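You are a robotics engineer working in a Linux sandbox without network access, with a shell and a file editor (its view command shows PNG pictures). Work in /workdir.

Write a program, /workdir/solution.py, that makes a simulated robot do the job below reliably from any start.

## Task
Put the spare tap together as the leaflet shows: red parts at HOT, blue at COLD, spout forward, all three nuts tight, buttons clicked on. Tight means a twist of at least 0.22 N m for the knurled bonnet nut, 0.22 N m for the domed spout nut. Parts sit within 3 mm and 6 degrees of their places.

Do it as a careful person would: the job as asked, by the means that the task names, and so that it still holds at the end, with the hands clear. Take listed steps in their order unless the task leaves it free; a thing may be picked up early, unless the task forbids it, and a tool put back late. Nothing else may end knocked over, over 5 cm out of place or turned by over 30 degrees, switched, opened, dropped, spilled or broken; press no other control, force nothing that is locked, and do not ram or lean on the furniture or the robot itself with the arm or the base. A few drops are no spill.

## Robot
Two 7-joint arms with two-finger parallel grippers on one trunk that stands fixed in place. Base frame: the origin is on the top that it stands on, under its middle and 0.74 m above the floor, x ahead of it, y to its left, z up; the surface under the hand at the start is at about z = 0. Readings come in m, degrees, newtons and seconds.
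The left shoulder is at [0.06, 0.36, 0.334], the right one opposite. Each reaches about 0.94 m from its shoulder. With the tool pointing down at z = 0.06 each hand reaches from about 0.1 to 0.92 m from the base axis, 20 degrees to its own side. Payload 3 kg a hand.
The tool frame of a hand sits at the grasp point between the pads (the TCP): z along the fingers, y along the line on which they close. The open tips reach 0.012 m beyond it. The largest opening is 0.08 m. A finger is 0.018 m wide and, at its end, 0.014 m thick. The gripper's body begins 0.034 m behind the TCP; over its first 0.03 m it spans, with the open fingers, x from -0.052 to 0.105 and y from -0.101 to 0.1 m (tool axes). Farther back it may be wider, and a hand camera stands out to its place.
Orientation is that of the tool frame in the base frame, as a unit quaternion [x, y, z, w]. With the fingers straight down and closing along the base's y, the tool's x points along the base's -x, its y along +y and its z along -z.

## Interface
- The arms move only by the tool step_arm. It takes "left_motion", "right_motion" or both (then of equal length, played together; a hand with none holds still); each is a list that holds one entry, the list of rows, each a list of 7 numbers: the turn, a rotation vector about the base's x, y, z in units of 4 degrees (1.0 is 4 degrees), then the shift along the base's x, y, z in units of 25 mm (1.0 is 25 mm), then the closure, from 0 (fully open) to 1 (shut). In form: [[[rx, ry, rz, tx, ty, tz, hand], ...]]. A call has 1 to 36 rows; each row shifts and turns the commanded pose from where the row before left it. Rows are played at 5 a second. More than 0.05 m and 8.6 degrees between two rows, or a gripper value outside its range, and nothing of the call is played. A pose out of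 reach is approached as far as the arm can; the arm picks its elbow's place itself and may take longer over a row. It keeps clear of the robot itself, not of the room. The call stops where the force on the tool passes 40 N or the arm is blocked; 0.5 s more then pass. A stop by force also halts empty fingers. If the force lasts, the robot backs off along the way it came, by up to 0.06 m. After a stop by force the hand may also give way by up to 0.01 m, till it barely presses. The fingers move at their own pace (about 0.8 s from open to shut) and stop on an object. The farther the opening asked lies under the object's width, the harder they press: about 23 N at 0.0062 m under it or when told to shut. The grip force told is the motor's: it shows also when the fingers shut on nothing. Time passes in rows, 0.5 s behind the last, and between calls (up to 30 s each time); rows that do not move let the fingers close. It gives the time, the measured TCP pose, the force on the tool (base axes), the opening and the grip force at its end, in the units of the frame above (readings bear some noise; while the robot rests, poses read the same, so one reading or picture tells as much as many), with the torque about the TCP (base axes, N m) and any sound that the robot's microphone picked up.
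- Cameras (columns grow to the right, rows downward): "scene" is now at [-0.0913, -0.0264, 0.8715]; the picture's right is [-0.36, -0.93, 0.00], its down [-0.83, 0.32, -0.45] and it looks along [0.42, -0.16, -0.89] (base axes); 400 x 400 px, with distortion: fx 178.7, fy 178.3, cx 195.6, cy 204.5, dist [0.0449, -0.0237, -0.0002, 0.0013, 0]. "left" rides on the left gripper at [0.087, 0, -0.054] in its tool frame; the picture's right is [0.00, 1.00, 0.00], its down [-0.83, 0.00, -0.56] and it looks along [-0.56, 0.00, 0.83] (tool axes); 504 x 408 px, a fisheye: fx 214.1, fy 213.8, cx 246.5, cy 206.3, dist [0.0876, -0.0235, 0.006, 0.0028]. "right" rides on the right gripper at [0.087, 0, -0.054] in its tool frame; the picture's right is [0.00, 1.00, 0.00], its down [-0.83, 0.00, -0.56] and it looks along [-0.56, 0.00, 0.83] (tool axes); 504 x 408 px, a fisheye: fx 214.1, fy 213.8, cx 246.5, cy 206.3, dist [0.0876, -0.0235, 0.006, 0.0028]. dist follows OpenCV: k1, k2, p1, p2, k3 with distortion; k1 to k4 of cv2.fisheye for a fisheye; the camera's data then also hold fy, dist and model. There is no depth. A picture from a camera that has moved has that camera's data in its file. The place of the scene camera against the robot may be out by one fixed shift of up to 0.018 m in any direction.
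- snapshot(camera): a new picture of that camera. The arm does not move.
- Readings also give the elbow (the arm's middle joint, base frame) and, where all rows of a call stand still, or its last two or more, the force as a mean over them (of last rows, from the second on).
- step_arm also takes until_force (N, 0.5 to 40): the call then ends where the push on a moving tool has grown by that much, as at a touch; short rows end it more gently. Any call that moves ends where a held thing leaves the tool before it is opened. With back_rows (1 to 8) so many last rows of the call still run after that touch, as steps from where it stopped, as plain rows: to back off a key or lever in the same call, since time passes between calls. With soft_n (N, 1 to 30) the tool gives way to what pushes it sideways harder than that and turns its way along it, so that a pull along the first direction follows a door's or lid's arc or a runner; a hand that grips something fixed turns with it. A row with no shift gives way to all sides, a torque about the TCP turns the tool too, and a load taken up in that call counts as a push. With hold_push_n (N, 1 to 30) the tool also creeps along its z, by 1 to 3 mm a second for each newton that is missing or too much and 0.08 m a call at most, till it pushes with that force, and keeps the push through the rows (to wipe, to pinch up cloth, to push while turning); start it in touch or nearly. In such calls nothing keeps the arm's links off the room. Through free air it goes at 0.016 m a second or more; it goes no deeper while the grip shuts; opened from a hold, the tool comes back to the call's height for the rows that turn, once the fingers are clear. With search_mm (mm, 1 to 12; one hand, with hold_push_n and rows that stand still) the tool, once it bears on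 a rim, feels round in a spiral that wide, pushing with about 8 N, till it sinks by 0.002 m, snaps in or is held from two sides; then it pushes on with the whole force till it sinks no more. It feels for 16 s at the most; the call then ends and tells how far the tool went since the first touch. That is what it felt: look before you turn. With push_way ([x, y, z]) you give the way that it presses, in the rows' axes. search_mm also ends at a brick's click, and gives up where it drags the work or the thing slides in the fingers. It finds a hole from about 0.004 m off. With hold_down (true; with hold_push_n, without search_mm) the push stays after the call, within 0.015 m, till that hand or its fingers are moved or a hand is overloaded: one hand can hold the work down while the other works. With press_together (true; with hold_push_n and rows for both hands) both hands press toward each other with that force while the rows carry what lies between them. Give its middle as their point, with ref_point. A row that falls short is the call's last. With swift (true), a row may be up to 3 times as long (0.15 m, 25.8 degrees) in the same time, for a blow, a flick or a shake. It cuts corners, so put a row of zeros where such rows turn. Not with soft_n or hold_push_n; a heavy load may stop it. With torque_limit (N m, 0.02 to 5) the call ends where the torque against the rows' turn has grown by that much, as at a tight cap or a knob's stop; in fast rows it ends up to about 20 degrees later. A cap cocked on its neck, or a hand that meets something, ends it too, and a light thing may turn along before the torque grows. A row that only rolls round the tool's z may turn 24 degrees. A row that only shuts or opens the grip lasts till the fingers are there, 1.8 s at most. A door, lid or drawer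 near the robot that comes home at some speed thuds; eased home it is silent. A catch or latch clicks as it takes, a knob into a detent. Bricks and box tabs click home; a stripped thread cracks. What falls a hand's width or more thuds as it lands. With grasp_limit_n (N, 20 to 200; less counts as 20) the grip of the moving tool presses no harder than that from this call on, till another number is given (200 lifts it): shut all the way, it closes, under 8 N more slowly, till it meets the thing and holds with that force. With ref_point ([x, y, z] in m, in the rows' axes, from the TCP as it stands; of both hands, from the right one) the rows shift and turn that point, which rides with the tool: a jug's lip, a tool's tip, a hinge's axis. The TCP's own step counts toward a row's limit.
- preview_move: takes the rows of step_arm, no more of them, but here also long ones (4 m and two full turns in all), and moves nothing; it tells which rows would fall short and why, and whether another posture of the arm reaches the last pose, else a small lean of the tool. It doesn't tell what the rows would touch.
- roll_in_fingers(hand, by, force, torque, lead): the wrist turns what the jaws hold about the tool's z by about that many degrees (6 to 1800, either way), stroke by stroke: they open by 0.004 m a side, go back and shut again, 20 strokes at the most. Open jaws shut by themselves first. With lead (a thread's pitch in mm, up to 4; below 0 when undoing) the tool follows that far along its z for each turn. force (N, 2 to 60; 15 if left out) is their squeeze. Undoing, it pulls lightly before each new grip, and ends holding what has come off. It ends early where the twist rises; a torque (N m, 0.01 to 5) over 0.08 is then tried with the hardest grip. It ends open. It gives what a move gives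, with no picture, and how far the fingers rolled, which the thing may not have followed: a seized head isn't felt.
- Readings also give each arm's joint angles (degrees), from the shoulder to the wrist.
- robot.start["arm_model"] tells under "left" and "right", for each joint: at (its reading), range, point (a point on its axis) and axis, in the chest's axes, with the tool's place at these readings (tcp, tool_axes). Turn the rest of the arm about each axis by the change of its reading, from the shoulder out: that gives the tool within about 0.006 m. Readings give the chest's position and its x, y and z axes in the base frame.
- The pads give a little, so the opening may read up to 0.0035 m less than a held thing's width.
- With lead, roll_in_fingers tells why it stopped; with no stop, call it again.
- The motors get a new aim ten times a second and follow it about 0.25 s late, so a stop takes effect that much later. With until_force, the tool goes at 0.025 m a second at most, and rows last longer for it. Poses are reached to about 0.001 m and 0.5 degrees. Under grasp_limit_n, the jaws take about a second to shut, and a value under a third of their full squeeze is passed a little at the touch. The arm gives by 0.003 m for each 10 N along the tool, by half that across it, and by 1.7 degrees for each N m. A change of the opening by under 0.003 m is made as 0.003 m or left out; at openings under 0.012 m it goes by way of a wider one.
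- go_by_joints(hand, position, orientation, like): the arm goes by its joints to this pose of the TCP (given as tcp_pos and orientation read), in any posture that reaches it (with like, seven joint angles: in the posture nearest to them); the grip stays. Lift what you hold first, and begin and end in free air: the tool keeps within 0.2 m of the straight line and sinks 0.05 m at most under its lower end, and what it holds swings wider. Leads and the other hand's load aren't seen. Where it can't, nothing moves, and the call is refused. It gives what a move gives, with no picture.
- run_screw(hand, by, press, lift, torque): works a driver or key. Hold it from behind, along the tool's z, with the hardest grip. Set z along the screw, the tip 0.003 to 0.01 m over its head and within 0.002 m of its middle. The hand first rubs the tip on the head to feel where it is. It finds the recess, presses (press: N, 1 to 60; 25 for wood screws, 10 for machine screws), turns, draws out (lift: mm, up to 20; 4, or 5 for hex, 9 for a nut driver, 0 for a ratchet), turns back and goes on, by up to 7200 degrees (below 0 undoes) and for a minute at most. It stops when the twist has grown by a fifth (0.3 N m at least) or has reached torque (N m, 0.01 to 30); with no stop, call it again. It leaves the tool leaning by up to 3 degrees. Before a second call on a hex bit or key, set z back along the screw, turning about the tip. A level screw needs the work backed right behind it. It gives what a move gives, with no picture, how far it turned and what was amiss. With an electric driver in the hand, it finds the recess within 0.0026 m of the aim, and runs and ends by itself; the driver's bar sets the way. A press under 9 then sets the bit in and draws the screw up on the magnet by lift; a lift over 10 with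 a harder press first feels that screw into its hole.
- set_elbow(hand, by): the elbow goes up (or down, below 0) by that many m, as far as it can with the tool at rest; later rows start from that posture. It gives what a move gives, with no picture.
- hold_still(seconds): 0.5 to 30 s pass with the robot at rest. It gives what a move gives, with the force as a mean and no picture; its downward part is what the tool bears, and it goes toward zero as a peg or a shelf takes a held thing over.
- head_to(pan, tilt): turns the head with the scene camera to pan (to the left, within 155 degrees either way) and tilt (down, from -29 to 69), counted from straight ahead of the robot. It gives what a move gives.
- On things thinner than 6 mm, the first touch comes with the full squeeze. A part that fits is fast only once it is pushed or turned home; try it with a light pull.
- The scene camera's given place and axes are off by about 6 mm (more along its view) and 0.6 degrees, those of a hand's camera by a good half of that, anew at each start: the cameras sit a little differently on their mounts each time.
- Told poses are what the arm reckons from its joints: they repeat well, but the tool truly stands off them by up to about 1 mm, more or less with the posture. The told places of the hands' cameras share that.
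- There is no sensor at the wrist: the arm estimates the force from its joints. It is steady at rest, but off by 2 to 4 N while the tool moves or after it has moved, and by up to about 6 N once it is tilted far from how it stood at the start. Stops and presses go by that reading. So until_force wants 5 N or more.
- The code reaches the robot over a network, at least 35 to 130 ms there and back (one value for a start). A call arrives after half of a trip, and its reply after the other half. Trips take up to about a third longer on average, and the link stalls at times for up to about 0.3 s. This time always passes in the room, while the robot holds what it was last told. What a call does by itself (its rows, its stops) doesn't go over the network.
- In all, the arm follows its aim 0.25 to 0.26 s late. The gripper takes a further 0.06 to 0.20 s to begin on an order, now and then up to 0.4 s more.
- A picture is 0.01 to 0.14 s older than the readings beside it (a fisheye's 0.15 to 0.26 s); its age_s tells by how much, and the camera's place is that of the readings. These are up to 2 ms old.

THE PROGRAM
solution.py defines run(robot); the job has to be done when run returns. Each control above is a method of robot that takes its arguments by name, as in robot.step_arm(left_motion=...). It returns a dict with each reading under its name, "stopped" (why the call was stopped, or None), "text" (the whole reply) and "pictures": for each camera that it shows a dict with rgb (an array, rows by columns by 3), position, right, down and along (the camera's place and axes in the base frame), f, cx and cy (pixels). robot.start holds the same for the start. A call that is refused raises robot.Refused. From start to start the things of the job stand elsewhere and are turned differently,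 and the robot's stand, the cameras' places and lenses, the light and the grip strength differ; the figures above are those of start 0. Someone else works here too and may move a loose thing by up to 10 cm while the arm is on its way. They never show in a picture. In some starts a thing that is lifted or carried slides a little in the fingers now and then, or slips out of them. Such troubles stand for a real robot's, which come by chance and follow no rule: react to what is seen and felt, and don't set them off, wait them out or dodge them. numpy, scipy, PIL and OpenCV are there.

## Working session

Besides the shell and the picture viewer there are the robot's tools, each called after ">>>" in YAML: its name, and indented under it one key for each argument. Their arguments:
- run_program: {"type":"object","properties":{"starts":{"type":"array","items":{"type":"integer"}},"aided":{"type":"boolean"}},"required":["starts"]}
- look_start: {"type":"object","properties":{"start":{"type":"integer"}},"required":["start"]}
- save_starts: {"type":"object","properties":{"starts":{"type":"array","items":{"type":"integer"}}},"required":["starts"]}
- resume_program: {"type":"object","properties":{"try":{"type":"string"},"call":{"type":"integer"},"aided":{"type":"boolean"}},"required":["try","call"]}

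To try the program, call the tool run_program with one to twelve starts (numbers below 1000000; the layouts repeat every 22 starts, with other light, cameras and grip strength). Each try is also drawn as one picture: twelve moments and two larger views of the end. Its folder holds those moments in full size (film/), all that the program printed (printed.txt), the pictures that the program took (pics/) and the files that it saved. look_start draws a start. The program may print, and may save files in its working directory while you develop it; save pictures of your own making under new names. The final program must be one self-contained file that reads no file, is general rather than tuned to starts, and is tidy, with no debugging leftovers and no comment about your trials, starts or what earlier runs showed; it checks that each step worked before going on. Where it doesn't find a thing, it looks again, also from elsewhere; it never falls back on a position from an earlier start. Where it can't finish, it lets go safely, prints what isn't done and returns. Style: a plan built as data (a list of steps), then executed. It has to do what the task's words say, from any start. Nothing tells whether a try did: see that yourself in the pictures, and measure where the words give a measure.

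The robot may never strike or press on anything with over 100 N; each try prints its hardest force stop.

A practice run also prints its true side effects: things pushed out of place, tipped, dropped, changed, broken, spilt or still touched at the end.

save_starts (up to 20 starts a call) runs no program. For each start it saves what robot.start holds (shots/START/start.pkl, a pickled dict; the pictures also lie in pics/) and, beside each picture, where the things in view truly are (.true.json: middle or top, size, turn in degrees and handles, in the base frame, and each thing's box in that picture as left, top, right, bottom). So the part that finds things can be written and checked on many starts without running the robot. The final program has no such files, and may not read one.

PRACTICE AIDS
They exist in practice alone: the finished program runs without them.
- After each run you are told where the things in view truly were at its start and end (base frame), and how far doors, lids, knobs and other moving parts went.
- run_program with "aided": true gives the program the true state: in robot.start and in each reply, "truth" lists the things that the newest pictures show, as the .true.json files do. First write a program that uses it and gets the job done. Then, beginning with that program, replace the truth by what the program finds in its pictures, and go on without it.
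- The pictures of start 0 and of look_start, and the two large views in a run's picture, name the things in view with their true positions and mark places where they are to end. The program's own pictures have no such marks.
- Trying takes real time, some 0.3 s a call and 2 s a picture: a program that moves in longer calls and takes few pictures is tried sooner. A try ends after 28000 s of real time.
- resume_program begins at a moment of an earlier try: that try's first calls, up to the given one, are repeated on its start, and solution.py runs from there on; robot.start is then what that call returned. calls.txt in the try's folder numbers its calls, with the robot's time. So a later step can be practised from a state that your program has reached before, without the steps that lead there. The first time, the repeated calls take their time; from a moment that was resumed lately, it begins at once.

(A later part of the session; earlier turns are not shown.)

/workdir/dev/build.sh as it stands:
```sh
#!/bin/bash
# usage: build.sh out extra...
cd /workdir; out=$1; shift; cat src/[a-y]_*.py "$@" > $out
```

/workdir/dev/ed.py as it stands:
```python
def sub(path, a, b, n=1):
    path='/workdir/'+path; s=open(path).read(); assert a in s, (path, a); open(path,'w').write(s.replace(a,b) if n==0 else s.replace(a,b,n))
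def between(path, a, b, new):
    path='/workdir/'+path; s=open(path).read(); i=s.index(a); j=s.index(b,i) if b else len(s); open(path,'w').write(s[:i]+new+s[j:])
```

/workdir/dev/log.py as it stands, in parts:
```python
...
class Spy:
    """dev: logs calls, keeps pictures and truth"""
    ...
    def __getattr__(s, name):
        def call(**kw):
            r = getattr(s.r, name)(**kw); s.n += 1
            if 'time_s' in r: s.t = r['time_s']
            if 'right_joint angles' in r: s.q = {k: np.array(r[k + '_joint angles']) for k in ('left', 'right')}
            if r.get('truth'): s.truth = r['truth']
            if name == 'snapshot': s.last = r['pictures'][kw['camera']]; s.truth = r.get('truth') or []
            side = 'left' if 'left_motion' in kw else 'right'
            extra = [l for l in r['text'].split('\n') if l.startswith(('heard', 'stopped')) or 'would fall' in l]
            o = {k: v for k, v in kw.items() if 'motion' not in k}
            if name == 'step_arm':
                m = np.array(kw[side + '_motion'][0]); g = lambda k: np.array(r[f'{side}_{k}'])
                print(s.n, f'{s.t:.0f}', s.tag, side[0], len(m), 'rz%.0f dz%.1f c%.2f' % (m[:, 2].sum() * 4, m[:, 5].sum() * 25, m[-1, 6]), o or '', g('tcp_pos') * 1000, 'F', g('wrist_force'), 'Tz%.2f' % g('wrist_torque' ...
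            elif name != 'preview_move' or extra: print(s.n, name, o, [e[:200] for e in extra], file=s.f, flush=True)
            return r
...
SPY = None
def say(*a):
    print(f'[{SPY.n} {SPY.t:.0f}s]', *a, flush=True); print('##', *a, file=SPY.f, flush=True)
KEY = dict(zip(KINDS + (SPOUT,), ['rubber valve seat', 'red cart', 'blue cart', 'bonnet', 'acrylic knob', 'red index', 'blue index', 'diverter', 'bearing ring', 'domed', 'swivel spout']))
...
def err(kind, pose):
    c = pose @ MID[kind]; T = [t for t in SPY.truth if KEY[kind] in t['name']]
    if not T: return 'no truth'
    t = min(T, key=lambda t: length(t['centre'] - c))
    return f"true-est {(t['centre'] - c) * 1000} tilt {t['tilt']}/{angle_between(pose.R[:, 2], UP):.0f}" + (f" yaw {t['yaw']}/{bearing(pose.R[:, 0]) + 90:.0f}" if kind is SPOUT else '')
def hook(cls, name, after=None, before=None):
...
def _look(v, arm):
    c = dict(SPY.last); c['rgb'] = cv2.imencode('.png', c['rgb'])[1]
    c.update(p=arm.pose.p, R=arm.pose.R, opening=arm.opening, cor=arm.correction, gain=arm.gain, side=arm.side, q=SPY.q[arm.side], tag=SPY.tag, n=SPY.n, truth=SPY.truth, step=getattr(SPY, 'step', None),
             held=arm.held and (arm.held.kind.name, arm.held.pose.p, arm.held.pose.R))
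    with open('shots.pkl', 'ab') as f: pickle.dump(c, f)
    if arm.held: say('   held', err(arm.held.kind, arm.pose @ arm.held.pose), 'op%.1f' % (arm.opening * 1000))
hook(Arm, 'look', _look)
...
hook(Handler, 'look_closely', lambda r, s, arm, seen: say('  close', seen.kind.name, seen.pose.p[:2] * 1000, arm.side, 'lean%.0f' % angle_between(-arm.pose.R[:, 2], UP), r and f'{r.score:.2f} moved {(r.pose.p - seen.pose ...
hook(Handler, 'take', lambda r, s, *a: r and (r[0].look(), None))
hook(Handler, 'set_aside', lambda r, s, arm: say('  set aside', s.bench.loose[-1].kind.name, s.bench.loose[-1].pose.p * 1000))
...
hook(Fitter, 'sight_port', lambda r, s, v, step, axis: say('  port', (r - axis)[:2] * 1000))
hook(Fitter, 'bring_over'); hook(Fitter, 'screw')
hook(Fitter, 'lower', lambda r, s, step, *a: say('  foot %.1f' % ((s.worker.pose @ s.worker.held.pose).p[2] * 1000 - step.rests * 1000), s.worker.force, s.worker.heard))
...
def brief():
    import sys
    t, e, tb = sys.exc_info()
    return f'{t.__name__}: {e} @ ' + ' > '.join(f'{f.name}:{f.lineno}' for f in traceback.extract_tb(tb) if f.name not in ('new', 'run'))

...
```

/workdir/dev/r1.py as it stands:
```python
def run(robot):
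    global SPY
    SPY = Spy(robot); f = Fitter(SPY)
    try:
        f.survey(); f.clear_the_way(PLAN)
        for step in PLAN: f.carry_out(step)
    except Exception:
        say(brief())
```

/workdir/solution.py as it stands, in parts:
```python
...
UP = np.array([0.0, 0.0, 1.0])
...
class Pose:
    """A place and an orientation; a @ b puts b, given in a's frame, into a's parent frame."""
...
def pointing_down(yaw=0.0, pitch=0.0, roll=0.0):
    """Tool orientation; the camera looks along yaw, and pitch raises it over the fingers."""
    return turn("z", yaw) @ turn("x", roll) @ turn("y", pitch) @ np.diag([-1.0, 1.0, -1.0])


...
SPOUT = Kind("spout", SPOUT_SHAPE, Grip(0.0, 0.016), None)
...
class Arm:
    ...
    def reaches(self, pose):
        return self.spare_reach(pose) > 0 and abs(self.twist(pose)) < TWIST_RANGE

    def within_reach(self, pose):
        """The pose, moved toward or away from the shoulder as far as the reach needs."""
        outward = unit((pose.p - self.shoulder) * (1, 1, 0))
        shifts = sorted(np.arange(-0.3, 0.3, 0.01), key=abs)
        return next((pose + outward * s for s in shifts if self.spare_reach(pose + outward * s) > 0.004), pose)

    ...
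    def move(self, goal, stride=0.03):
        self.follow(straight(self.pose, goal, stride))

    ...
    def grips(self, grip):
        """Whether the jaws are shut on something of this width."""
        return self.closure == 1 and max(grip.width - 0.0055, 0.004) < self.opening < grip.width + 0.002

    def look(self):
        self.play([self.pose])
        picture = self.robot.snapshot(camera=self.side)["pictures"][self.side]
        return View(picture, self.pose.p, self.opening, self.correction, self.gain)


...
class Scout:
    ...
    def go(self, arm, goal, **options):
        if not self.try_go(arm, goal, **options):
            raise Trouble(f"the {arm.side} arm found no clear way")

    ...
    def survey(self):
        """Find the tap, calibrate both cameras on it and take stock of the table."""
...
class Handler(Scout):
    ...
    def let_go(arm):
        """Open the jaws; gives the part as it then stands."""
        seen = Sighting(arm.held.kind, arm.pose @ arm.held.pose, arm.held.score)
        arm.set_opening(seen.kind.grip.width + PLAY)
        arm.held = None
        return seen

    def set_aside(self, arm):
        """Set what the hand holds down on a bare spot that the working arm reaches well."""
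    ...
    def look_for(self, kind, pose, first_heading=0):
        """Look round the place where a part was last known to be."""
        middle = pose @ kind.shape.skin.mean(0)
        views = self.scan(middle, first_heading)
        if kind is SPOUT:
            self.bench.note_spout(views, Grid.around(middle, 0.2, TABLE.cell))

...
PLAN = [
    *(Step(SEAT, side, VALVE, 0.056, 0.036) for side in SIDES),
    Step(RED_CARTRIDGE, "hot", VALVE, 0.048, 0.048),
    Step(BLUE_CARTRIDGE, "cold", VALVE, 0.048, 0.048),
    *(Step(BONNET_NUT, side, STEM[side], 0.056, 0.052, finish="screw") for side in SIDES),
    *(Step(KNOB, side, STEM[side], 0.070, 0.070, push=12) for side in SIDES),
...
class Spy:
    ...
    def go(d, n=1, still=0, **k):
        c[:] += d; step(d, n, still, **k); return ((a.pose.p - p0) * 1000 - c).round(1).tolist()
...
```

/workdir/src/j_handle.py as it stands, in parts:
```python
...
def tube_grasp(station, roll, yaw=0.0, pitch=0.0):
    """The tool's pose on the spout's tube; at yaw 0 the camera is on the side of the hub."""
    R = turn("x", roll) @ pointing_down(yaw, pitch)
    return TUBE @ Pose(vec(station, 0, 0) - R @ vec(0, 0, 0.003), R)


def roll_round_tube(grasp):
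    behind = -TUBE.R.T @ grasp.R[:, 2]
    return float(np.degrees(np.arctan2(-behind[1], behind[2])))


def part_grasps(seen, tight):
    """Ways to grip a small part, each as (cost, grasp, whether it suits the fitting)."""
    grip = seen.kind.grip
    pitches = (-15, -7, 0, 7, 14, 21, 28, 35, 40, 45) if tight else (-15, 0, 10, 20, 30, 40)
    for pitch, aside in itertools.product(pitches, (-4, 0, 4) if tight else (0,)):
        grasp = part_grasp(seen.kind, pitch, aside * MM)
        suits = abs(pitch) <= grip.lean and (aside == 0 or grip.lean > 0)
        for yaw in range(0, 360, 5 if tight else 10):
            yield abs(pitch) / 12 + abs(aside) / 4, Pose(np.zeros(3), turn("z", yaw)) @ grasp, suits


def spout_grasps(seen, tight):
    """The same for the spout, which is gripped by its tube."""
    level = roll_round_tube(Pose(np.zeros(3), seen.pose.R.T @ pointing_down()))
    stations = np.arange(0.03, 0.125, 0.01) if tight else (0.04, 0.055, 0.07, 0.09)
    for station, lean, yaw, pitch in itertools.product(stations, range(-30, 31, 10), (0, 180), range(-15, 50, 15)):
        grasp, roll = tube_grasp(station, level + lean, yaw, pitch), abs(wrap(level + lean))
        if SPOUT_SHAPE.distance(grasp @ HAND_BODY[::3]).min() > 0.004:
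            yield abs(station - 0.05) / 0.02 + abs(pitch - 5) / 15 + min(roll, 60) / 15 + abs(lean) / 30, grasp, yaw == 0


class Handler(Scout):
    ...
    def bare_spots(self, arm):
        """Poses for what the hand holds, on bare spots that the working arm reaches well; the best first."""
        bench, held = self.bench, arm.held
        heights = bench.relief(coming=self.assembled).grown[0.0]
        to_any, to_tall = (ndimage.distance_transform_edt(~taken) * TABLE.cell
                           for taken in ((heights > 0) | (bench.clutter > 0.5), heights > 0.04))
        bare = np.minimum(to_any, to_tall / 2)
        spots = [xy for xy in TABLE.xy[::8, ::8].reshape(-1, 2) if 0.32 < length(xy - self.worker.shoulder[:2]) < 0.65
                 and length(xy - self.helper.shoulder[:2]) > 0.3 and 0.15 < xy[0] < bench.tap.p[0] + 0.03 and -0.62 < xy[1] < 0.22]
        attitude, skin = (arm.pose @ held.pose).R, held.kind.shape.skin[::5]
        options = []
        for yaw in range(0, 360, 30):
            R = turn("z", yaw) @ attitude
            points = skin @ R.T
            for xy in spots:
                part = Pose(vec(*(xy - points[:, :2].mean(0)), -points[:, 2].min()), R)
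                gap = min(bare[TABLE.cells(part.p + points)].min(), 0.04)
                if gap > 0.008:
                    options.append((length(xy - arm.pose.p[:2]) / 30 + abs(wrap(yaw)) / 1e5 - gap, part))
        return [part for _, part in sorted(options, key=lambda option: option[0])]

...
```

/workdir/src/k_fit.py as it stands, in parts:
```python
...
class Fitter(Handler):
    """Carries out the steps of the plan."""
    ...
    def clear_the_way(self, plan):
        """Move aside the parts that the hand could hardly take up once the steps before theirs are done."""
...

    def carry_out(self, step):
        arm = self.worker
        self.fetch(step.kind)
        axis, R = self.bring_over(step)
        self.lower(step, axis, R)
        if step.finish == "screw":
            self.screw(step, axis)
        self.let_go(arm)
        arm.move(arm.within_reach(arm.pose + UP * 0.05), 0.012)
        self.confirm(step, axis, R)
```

```bash
cd /workdir; PYTHONPATH=dev python - <<'E'
from ed import *
p='src/j_handle.py'
sub(p,'''def part_grasps(seen''','''def level_roll(spout):
    """The roll round the tube of a grip from straight above."""
    return roll_round_tube(Pose(np.zeros(3), spout.R.T @ pointing_down()))


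def part_grasps(seen''')
sub(p,"level = roll_round_tube(Pose(np.zeros(3), seen.pose.R.T @ pointing_down()))","level = level_roll(seen.pose)")
sub(p,"""                if gap > 0.008:
""","""                if gap > 0.008 and (held.kind is not SPOUT or self.worker.reaches(part @ tube_grasp(0.05, level_roll(part)))):
""")
sub('dev/log.py',"hook(Fitter, 'bring_over')","hook(Handler, 'move_aside', before=lambda s, x: say('  aside', x.kind.name))\nhook(Fitter, 'bring_over')")
sub('dev/log.py',"""    if arm.held: say('   held', err(arm.held.kind, arm.pose @ arm.held.pose), 'op%.1f' % (arm.opening * 1000))""","""    if arm.held: say('   held', err(arm.held.kind, arm.pose @ arm.held.pose), 'op%.1f' % (arm.opening * 1000), quiet=True)""")
sub('dev/log.py',"""def say(*a):
    print(f'[{SPY.n} {SPY.t:.0f}s]', *a, flush=True); print('##', *a, file=SPY.f, flush=True)""","""def say(*a, quiet=True):
    if not quiet: print(f'[{SPY.n} {SPY.t:.0f}s]', *a, flush=True)
    print(f'## [{SPY.n} {SPY.t:.0f}s]', *a, file=SPY.f, flush=True)""")
sub('dev/r1.py',"say(brief())","say(SPY.step, brief(), quiet=False)")
sub('dev/log.py',"""'q', s.q[side].round().astype(int), [e[:150] for e in extra] or '', file""","""[e[:60] for e in extra] or '', ('\\n   TEXT ' + r['text'].split('time_s')[0][:500]) if 'search_mm' in kw else '', file""")
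E
dev/build.sh solution.py dev/log.py dev/r1.py
```

```text
(no output)
```

>>> run_program:
  starts: [0,4,1]
  aided: true

```text
start 0: the program ran to its end; ended at 171 s after 99 calls; force stops 0; side effects: faucet ring b is still touched; picture: runs/025_start0/film.png
truly, at the start (base frame, m): rubber valve seat middle [0.482, -0.047, 0.006], turned -71.0 degrees; red cartridge middle [0.293, 0.118, 0.03], turned 88.0 degrees; acrylic knob middle [0.337, -0.109, 0.016], turned 72.0 degrees; rubber valve seat middle [0.202, -0.261, 0.006], turned -80.0 degrees; blue cartridge middle [0.215, -0.056, 0.03], turned -138.0 degrees; acrylic knob middle [0.472, 0.009, 0.016], turned -86.0 degrees; spray diverter middle [0.31, 0.028, 0.017], turned 42.0 degrees; nylon bearing ring middle [0.333, -0.32, 0.004], turned -1.0 degrees; nylon bearing ring middle [0.274, -0.253, 0.004], turned -93.0 degrees; swivel spout middle [0.271, -0.47, 0.026], turned 159.0 degrees; knurled bonnet nut middle [0.137, 0.041, 0.008], turned 160.0 degrees; red index button middle [0.346, -0.222, 0.005], turned -19.0 degrees; knurled bonnet nut middle [0.39, 0.072, 0.008], turned 140.0 degrees; blue index button middle [0.285, -0.308, 0.005], turned -122.0 degrees; domed spout nut middle [0.508, 0.1, 0.013], turned -67.0 degrees; spout rest middle [0.324, -0.441, 0.023], turned -95.0 degrees
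truly, at the end (base frame, m): rubber valve seat middle [0.482, -0.047, 0.006], turned -71.0 degrees; red cartridge middle [0.293, 0.118, 0.03], turned 88.0 degrees; acrylic knob middle [0.337, -0.109, 0.016], turned 72.0 degrees; rubber valve seat middle [0.202, -0.261, 0.006], turned -80.0 degrees; blue cartridge middle [0.215, -0.056, 0.03], turned -138.0 degrees; acrylic knob middle [0.472, 0.009, 0.016], turned -86.0 degrees; spray diverter middle [0.31, 0.028, 0.017], turned 42.0 degrees; nylon bearing ring middle [0.333, -0.32, 0.004], turned -1.0 degrees; nylon bearing ring middle [0.274, -0.253, 0.044], turned -92.0 degrees; swivel spout middle [0.271, -0.47, 0.026], turned 159.0 degrees; knurled bonnet nut middle [0.137, 0.041, 0.008], turned 160.0 degrees; red index button middle [0.346, -0.222, 0.005], turned -19.0 degrees; knurled bonnet nut middle [0.39, 0.072, 0.008], turned 140.0 degrees; blue index button middle [0.285, -0.308, 0.005], turned -122.0 degrees; domed spout nut middle [0.508, 0.1, 0.013], turned -67.0 degrees; cartridge holder middle [0.25, -0.07, 0.007], turned -90.0 degrees
[99 171s] None TypeError: 'Approach' object is not subscriptable @ clear_the_way:1733 > move_aside:1507 > <lambda>:1829

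start 4: the program ran to its end; ended at 174 s after 102 calls; force stops 0; side effects: faucet ring b is still touched; picture: runs/025_start4/film.png
truly, at the start (base frame, m): rubber valve seat middle [0.394, 0.085, 0.006], turned 125.0 degrees; red cartridge middle [0.441, 0.133, 0.03], turned 166.0 degrees; acrylic knob middle [0.357, 0.016, 0.016], turned 153.0 degrees; blue cartridge middle [0.441, 0.246, 0.03], turned -59.0 degrees; acrylic knob middle [0.092, 0.022, 0.016], turned 121.0 degrees; spray diverter middle [0.449, 0.043, 0.017], turned -118.0 degrees; nylon bearing ring middle [0.173, -0.15, 0.004], turned -20.0 degrees; nylon bearing ring middle [0.333, -0.123, 0.004], turned -70.0 degrees; swivel spout middle [0.318, -0.424, 0.045], turned -114.0 degrees; knurled bonnet nut middle [0.175, 0.035, 0.008], turned -161.0 degrees; red index button middle [0.314, -0.174, 0.005], turned 18.0 degrees; knurled bonnet nut middle [0.33, 0.122, 0.008], turned 10.0 degrees; blue index button middle [0.204, -0.206, 0.005], turned 54.0 degrees; domed spout nut middle [0.563, 0.109, 0.013], turned 54.0 degrees; tap leaflet middle [0.613, -0.174, 0.133], turned -89.0 degrees; spout rest middle [0.334, -0.389, 0.023], turned -81.0 degrees
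truly, at the end (base frame, m): rubber valve seat middle [0.394, 0.085, 0.006], turned 125.0 degrees; red cartridge middle [0.441, 0.133, 0.03], turned 166.0 degrees; acrylic knob middle [0.357, 0.016, 0.016], turned 153.0 degrees; blue cartridge middle [0.441, 0.246, 0.03], turned -59.0 degrees; acrylic knob middle [0.092, 0.022, 0.016], turned 121.0 degrees; spray diverter middle [0.449, 0.043, 0.017], turned -118.0 degrees; nylon bearing ring middle [0.173, -0.15, 0.004], turned -20.0 degrees; nylon bearing ring middle [0.333, -0.124, 0.044], turned -70.0 degrees; swivel spout middle [0.318, -0.424, 0.045], turned -114.0 degrees; knurled bonnet nut middle [0.175, 0.035, 0.008], turned -161.0 degrees; red index button middle [0.314, -0.174, 0.005], turned 18.0 degrees; knurled bonnet nut middle [0.33, 0.122, 0.008], turned 10.0 degrees; blue index button middle [0.204, -0.206, 0.005], turned 54.0 degrees; domed spout nut middle [0.563, 0.109, 0.013], turned 54.0 degrees; cartridge holder middle [0.25, -0.02, 0.007], turned -90.0 degrees; spout rest middle [0.334, -0.389, 0.023], turned -81.0 degrees
[102 174s] None TypeError: 'Approach' object is not subscriptable @ clear_the_way:1733 > move_aside:1507 > <lambda>:1829

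start 1: the program ran to its end; ended at 174 s after 99 calls; force stops 0; side effects: faucet seat hot is still touched; picture: runs/025_start1/film.png
truly, at the start (base frame, m): rubber valve seat middle [0.314, -0.313, 0.006], turned 6.0 degrees; red cartridge middle [0.44, 0.117, 0.03], turned 144.0 degrees; acrylic knob middle [0.212, 0.067, 0.016], turned -176.0 degrees; rubber valve seat middle [0.228, -0.234, 0.006], turned -4.0 degrees; blue cartridge middle [0.309, -0.07, 0.03], turned 24.0 degrees; acrylic knob middle [0.424, 0.013, 0.016], turned 65.0 degrees; spray diverter middle [0.337, -0.209, 0.017], turned -21.0 degrees; nylon bearing ring middle [0.122, -0.071, 0.004], turned 136.0 degrees; nylon bearing ring middle [0.255, -0.283, 0.004], turned -2.0 degrees; swivel spout middle [0.379, -0.444, 0.025], turned -31.0 degrees; knurled bonnet nut middle [0.274, 0.067, 0.008], turned -108.0 degrees; red index button middle [0.36, -0.308, 0.005], turned -75.0 degrees; knurled bonnet nut middle [0.315, 0.167, 0.008], turned 53.0 degrees; blue index button middle [0.317, -0.256, 0.005], turned -40.0 degrees; domed spout nut middle [0.338, 0.003, 0.013], turned -110.0 degrees; tap leaflet middle [0.626, -0.21, 0.133], turned -89.0 degrees
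truly, at the end (base frame, m): rubber valve seat middle [0.315, -0.313, 0.045], turned 7.0 degrees; red cartridge middle [0.44, 0.117, 0.03], turned 144.0 degrees; acrylic knob middle [0.212, 0.067, 0.016], turned -176.0 degrees; rubber valve seat middle [0.228, -0.234, 0.006], turned -4.0 degrees; blue cartridge middle [0.309, -0.07, 0.03], turned 24.0 degrees; acrylic knob middle [0.424, 0.013, 0.016], turned 65.0 degrees; spray diverter middle [0.337, -0.209, 0.017], turned -21.0 degrees; nylon bearing ring middle [0.122, -0.071, 0.004], turned 136.0 degrees; nylon bearing ring middle [0.255, -0.283, 0.004], turned -2.0 degrees; swivel spout middle [0.379, -0.444, 0.025], turned -31.0 degrees; knurled bonnet nut middle [0.274, 0.067, 0.008], turned -108.0 degrees; red index button middle [0.36, -0.308, 0.005], turned -75.0 degrees; knurled bonnet nut middle [0.315, 0.167, 0.008], turned 53.0 degrees; blue index button middle [0.317, -0.256, 0.005], turned -40.0 degrees; domed spout nut middle [0.338, 0.003, 0.013], turned -110.0 degrees; spout rest middle [0.382, -0.442, 0.023], turned -94.0 degrees
[99 174s] 0 TypeError: 'Approach' object is not subscriptable @ carry_out:1737 > fetch:1560 > <lambda>:1829
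```

```bash
cd /workdir; PYTHONPATH=dev python - <<'E'
from ed import *
sub('dev/log.py',"r[0].look()","r.arm.look()")
sub('src/k_fit.py','''    def carry_out(self, step):''','''    def recover(self):
        """Back off after a trouble, and set down what a hand still holds."""
        for arm in self.arms:
            lost = arm.held and not arm.grips(arm.held.kind.grip) and self.let_go(arm)
            if arm.pose.p[2] < 0.16:
                arm.move(arm.within_reach(arm.pose + UP * 0.05), 0.012)
            if arm.held:
                self.set_aside(arm)
            elif lost:
                self.look_for(lost.kind, lost.pose)

    def carry_out(self, step):''')
open('dev/r1.py','w').write('''def run(robot):
    global SPY
    SPY = Spy(robot); f = Fitter(SPY)
    try:
        f.survey(); f.clear_the_way(PLAN)
        for step in PLAN:
            for k in range(3):
                try:
                    f.carry_out(step); break
                except Trouble:
                    say(SPY.step, brief(), quiet=False); f.recover()
            else: return
        f.go(f.worker, f.worker.parking); say('finished', quiet=False)
    except Exception:
        say(SPY.step, brief(), quiet=False)
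''')
E
dev/build.sh solution.py dev/log.py dev/r1.py; grep -h "##" runs/025_*/calls.log | grep -v "spout:" | cut -c1-200
```

```text
## [88 124s] tap [ 440.7 -199.8    0. ] 0.02 [array([-2.4,  2. ,  2.8,  2.4,  4.3,  2.9]), array([-1.8,  2.5,  4.2,  0.6,  2.8,  4.6])]
## [88 124s]   aside bearing ring
## [92 161s]   close bearing ring [ 274.4 -252.7] right lean20 0.95 moved [0.7 0.5] true-est [-1.  -0.8 -0. ] tilt 0/0
## [99 171s] None TypeError: 'Approach' object is not subscriptable @ clear_the_way:1733 > move_aside:1507 > <lambda>:1829
## [88 127s] tap [ 440.7 -199.9    0. ] -0.0 [array([-0.5,  0.4, -4.8, -3.1, -0.5,  1.9]), array([ 1.4, -0.9, -4.6, -2.6,  2.5, -4.9])]
## [88 127s] STEP 0 rubber seat at HOT
## [92 165s]   close rubber seat [ 315.3 -312.6] right lean20 0.84 moved [ 0.3 -0.4] true-est [-1.6  0.  -0. ] tilt 0/0
## [99 174s] 0 TypeError: 'Approach' object is not subscriptable @ carry_out:1737 > fetch:1560 > <lambda>:1829
## [89 125s] tap [ 440.2 -149.2    0. ] 0.12 [array([-2.1, -3. ,  1.4, -2.3,  3.9,  2.1]), array([-1.5, -2.1, 11. , -3.5, 10.3,  3.7])]
## [89 125s]   aside bearing ring
## [95 164s]   close bearing ring [ 332.9 -122.7] right lean0 0.92 moved [1.1 0.4] true-est [-1.1 -0.8 -0. ] tilt 0/0
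## [102 174s] None TypeError: 'Approach' object is not subscriptable @ clear_the_way:1733 > move_aside:1507 > <lambda>:1829
```

>>> run_program:
  starts: [0,1]
  aided: true

```text
start 0: the program ran to its end; ended at 221 s after 133 calls; force stops 0; side effects: none; picture: runs/026_start0/film.png
truly, at the start (base frame, m): rubber valve seat middle [0.482, -0.047, 0.006], turned -71.0 degrees; red cartridge middle [0.293, 0.118, 0.03], turned 88.0 degrees; acrylic knob middle [0.337, -0.109, 0.016], turned 72.0 degrees; rubber valve seat middle [0.202, -0.261, 0.006], turned -80.0 degrees; blue cartridge middle [0.215, -0.056, 0.03], turned -138.0 degrees; acrylic knob middle [0.472, 0.009, 0.016], turned -86.0 degrees; spray diverter middle [0.31, 0.028, 0.017], turned 42.0 degrees; nylon bearing ring middle [0.333, -0.32, 0.004], turned -1.0 degrees; nylon bearing ring middle [0.274, -0.253, 0.004], turned -93.0 degrees; swivel spout middle [0.271, -0.47, 0.026], turned 159.0 degrees; knurled bonnet nut middle [0.137, 0.041, 0.008], turned 160.0 degrees; red index button middle [0.346, -0.222, 0.005], turned -19.0 degrees; knurled bonnet nut middle [0.39, 0.072, 0.008], turned 140.0 degrees; blue index button middle [0.285, -0.308, 0.005], turned -122.0 degrees; domed spout nut middle [0.508, 0.1, 0.013], turned -67.0 degrees; spout rest middle [0.324, -0.441, 0.023], turned -95.0 degrees
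truly, at the end (base frame, m): rubber valve seat middle [0.482, -0.047, 0.006], turned -71.0 degrees; red cartridge middle [0.293, 0.118, 0.03], turned 88.0 degrees; acrylic knob middle [0.337, -0.109, 0.016], turned 72.0 degrees; rubber valve seat middle [0.44, -0.098, 0.042], turned -60.0 degrees; blue cartridge middle [0.215, -0.056, 0.03], turned -138.0 degrees; acrylic knob middle [0.472, 0.009, 0.016], turned -86.0 degrees; spray diverter middle [0.31, 0.028, 0.017], turned 42.0 degrees; nylon bearing ring middle [0.333, -0.32, 0.004], turned -1.0 degrees; nylon bearing ring middle [0.328, -0.572, 0.004], turned -92.0 degrees; swivel spout middle [0.271, -0.47, 0.026], turned 159.0 degrees; knurled bonnet nut middle [0.137, 0.041, 0.008], turned 160.0 degrees; red index button middle [0.346, -0.222, 0.005], turned -19.0 degrees; knurled bonnet nut middle [0.39, 0.072, 0.008], turned 140.0 degrees; blue index button middle [0.285, -0.308, 0.005], turned -122.0 degrees; domed spout nut middle [0.508, 0.1, 0.013], turned -67.0 degrees; tap leaflet middle [0.618, -0.195, 0.133], turned -91.0 degrees
[132 216s] 1 Trouble: the hand has no room at the rubber seat @ carry_out:1748 > fetch:1558 > make_room:1547
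[133 221s] 1 Trouble: the hand has no room at the rubber seat @ carry_out:1748 > fetch:1558 > make_room:1547
[133 221s] 1 Trouble: the hand has no room at the rubber seat @ carry_out:1748 > fetch:1558 > make_room:1547

start 1: the program ran to its end; ended at 687 s after 455 calls; force stops 0; side effects: faucet spout is still touched; picture: runs/026_start1/film.png
truly, at the start (base frame, m): rubber valve seat middle [0.314, -0.313, 0.006], turned 6.0 degrees; red cartridge middle [0.44, 0.117, 0.03], turned 144.0 degrees; acrylic knob middle [0.212, 0.067, 0.016], turned -176.0 degrees; rubber valve seat middle [0.228, -0.234, 0.006], turned -4.0 degrees; blue cartridge middle [0.309, -0.07, 0.03], turned 24.0 degrees; acrylic knob middle [0.424, 0.013, 0.016], turned 65.0 degrees; spray diverter middle [0.337, -0.209, 0.017], turned -21.0 degrees; nylon bearing ring middle [0.122, -0.071, 0.004], turned 136.0 degrees; nylon bearing ring middle [0.255, -0.283, 0.004], turned -2.0 degrees; swivel spout middle [0.379, -0.444, 0.025], turned -31.0 degrees; knurled bonnet nut middle [0.274, 0.067, 0.008], turned -108.0 degrees; red index button middle [0.36, -0.308, 0.005], turned -75.0 degrees; knurled bonnet nut middle [0.315, 0.167, 0.008], turned 53.0 degrees; blue index button middle [0.317, -0.256, 0.005], turned -40.0 degrees; domed spout nut middle [0.338, 0.003, 0.013], turned -110.0 degrees; tap leaflet middle [0.626, -0.21, 0.133], turned -89.0 degrees
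truly, at the end (base frame, m): rubber valve seat middle [0.44, -0.098, 0.042], turned 47.0 degrees; red cartridge middle [0.44, -0.097, 0.078], turned 106.0 degrees; rubber valve seat middle [0.441, -0.301, 0.042], turned 1.0 degrees; blue cartridge middle [0.44, -0.301, 0.078], turned -19.0 degrees; acrylic knob middle [0.44, -0.301, 0.086], turned 35.0 degrees; spray diverter middle [0.44, -0.2, 0.097], turned -21.0 degrees; nylon bearing ring middle [0.255, -0.283, 0.004], turned -2.0 degrees; swivel spout middle [0.352, -0.002, 0.268], turned 90.0 degrees; knurled bonnet nut middle [0.44, -0.302, 0.061], turned 82.0 degrees; red index button middle [0.44, -0.097, 0.107], turned -26.0 degrees; knurled bonnet nut middle [0.44, -0.098, 0.061], turned 121.0 degrees; blue index button middle [0.44, -0.301, 0.107], turned -31.0 degrees; domed spout nut middle [0.338, 0.003, 0.013], turned -110.0 degrees; cartridge holder middle [0.25, -0.07, 0.007], turned -90.0 degrees; knurled thumb nut middle [0.24, 0.21, 0.005], turned -90.0 degrees; bearing bridge middle [0.34, 0.25, 0.004], turned -90.0 degrees
[455 687s] 12 Trouble: the hands met @ carry_out:1749 > bring_over:1660 > hand_over:1639
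[455 687s] 12 Trouble: there is no bare spot for the spout @ recover:1742 > set_aside:1481
```

```bash
cd /workdir; grep -h "##" runs/026_start1/calls.log | grep -v "spout:" | sed -E 's/^## \[[0-9]+ [0-9]+s\] +//; s/true-est//; s/ tilt 0\/0//; s/ +/ /g' | tr '\n' ';' | sed 's/STEP/\n/g' | cut -c1-420; tail -8 runs/026_start1/calls.log | cut -c1-200; grep TEXT runs/026_*/calls.log
```

```text
tap [ 440.3 -199.8 0. ] -0.12 [array([-0.5, 1. , -4.7, -1.2, 0. , 0.2]), array([ 1.6, -2.7, -5. , -7.9, 1.1, -3.1])];
 0 rubber seat at HOT;close rubber seat [ 314.7 -312.4] right lean20 0.84 moved [-1.4 -0.5] [ 0.7 -0.2 -0. ];held [ 0.7 -0.2 -0. ] op14.1;held [ 0.1 -0.4 0.1] op14.1;port [-1.4 -1.2];foot 0.1 [-3.2 0.1 0.4] ;done [ 0.9 1. -0. ];
 1 rubber seat at COLD;close rubber seat [ 228.6 -233.2] right lean30 0.84 moved [-0.6 -0.1] [-0. -0.7 0. ];held [-0. -0.7 0. ] op14.1;held [-0.1 -0.2 -0.4] op14.1;port [-0.4 -0.8];foot 0.0 [-1. -0.4 0.2] ;done [ 1.4 1.6 -0. ];
 2 red cartridge at HOT;close red cartridge [440.1 118.5] right lean0 0.91 moved [-0.2 -1.9] [0.1 0.4 0. ];held [0.1 0.4 0. ] op8.0;held [-0.5 0.8 -0.4] op8.0;port [-0.6 -1.4];foot 0.7 [0.1 0.8 0.5] ;done [ 0.2 1.1 -0. ];
 3 blue cartridge at COLD;close blue cartridge [309.2 -70.2] right lean0 0.91 moved [-0.3 -0.6] [0.1 0.8 0. ];held [ 0.1 0.8 -1. ] op8.0;held [-0.1 -0.2 -0.4] op8.0;port [-1.1 -0.8];foot 0.3 [-2.7 -1.3 -0.1] ;done [ 1. 0.5 -0. ];
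 4 bonnet nut at HOT;close bonnet nut [314.2 168. ] right lean0 0.94 moved [ 0.4 -1.9] [ 0.5 0.9 -0. ];held [-0.5 -0.1 -0. ] op33.6;held [-1.5 -1.2 0.4] op33.6;port [1.2 0.3];foot 1.0 [-0.9 0.6 1.3] ;done [-1.7 -0.5 1. ];
 5 bonnet nut at COLD;close bonnet nut [274. 67.8] right lean0 0.92 moved [ 1.2 -1.9] [-1.1 1.2 0. ];held [-1.1 1.2 0. ] op33.3;held [-1.1 0.8 0.4] op33.3;port [ 0.9 -1.2];foot 1.0 [-1.3 -0.4 -0.6] ;done [-1. 1. 1.];
 6 knob at HOT;close knob [211.7 67.9] right lean0 0.72 moved [ 0.3 -2.3] [-0.1 1.3 0. ];held [-0.1 1.3 0. ] op45.1;held [-0.5 0.8 0.4] op45.1;port [0. 0.7];foot 0.0 [-1.8 -1.8 1. ] ;done [-0.5 0. -0. ];
 7 knob at COLD;close knob [424.9 12.4] right lean0 0.88 moved [-1.5 -1.7] [0.6 2.3 0. ];held [0.6 2.3 0. ] op45.1;held [1.9 1.8 0.4] op45.1;port [1.4 0.2];foot -0.1 [-0.7 -1.4 1.2] ;done [-1.5 0.6 -0. ];
 8 red button at HOT;close red button [ 360.2 -307. ] right lean0 0.83 moved [-0.4 -0.4] [ 0.2 -0.5 0. ];held [ 1.2 -0.5 0. ] op17.0;held [0.5 0.8 0.4] op17.0;port [-0.9 -0.3];foot -0.4 [-0.4 0.7 0.3] heard: snap;done [ 0.4 1. -0. ];
 9 blue button at COLD;close blue button [ 317.4 -256. ] right lean10 0.83 moved [-1.4 -0.5] [ 1. 0.5 -0. ];held [-0. 0.5 -1. ] op16.6;held [ 0.9 -0.2 -0.6] op16.6;port [-0.9 0.2];foot 1.0 [-0.9 0.6 1.3] heard: snap;done [ 0.9 0.5 -0. ];
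 10 diverter at the post;close diverter [ 337.2 -208.7] right lean0 0.63 moved [-1.1 -0.9] [0.9 0.5 0. ];held [-0.1 0.5 -1. ] tilt 1/0 op7.0;held [ 0.7 0.8 -0.1] tilt 1/0 op7.0;port [-0.7 -1.2];foot -0.1 [-0.8 0.6 -0.2] ;done [ 0.5 1. -0. ];
 11 bearing ring at the post;close bearing ring [122.3 -70.7] right lean0 0.94 moved [ 1.4 -0.4] [-1.6 0.1 -0. ];held [ 0.2 0.6 -0.4] op36.8;held [-0.3 0.8 -0.1] tilt 1/0 op36.8;port [-0.7 -1.8];foot 0.9 [-1.4 -0.2 0.6] ;done [ 0.4 1.6 -0. ];
 12 spout at the post;scan [ 381.9 -437.1 23.8];close spout [ 415.3 -363. ] right lean0 0.25 moved [0. 0.] [-0.7 -0.9 -0.2] tilt 61/68 yaw -31.0/-46;held [-0.7 0.1 -0.2] tilt 62/68 yaw -31.0/-46 op17.0;hand over -67.28577263574533;12 Trouble: the hands met @ carry_out:1749 > bring_over:1660 > hand_over:1639;12 Trouble: there is no bare spot for the spout @ recover:1742 > set_aside:1481;
449 668 hand_over r 36 rz171 dz161.4 c1.00  [ 423.5 -198.9  229.7] F [ 0.  -0.6 -3.9] Tz-0.19 op17.0 gf37  
450 674 hand_over r 24 rz98 dz42.2 c1.00  [329.4  -2.6 271.4] F [-2.2  1.5 -4.5] Tz-0.35 op17.0 gf37  
451 set_elbow {'hand': 'right', 'by': 0.3} []
452 set_elbow {'hand': 'right', 'by': 0.3} []
454 684 hand_over l 29 rz-61 dz-27.8 c0.40  [310.4  81.5 332.2] F [ 2.3 -2.7  0.2] Tz-0.41 op48.0 gf0  
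455 687 hand_over l 20 rz-0 dz-61.1 c0.40 {'until_force': 8} [310.5  37.6 297.4] F [ 0.7 -1.7  0.4] Tz-0.28 op48.0 gf0 ['stopped in row 13 (left hand): the force on the tool changed'] 
## [455 687s] 12 Trouble: the hands met @ carry_out:1749 > bring_over:1660 > hand_over:1639
## [455 687s] 12 Trouble: there is no bare spot for the spout @ recover:1742 > set_aside:1481
runs/026_start1/calls.log:   TEXT 
runs/026_start1/calls.log:   TEXT 
runs/026_start1/calls.log:   TEXT 
```

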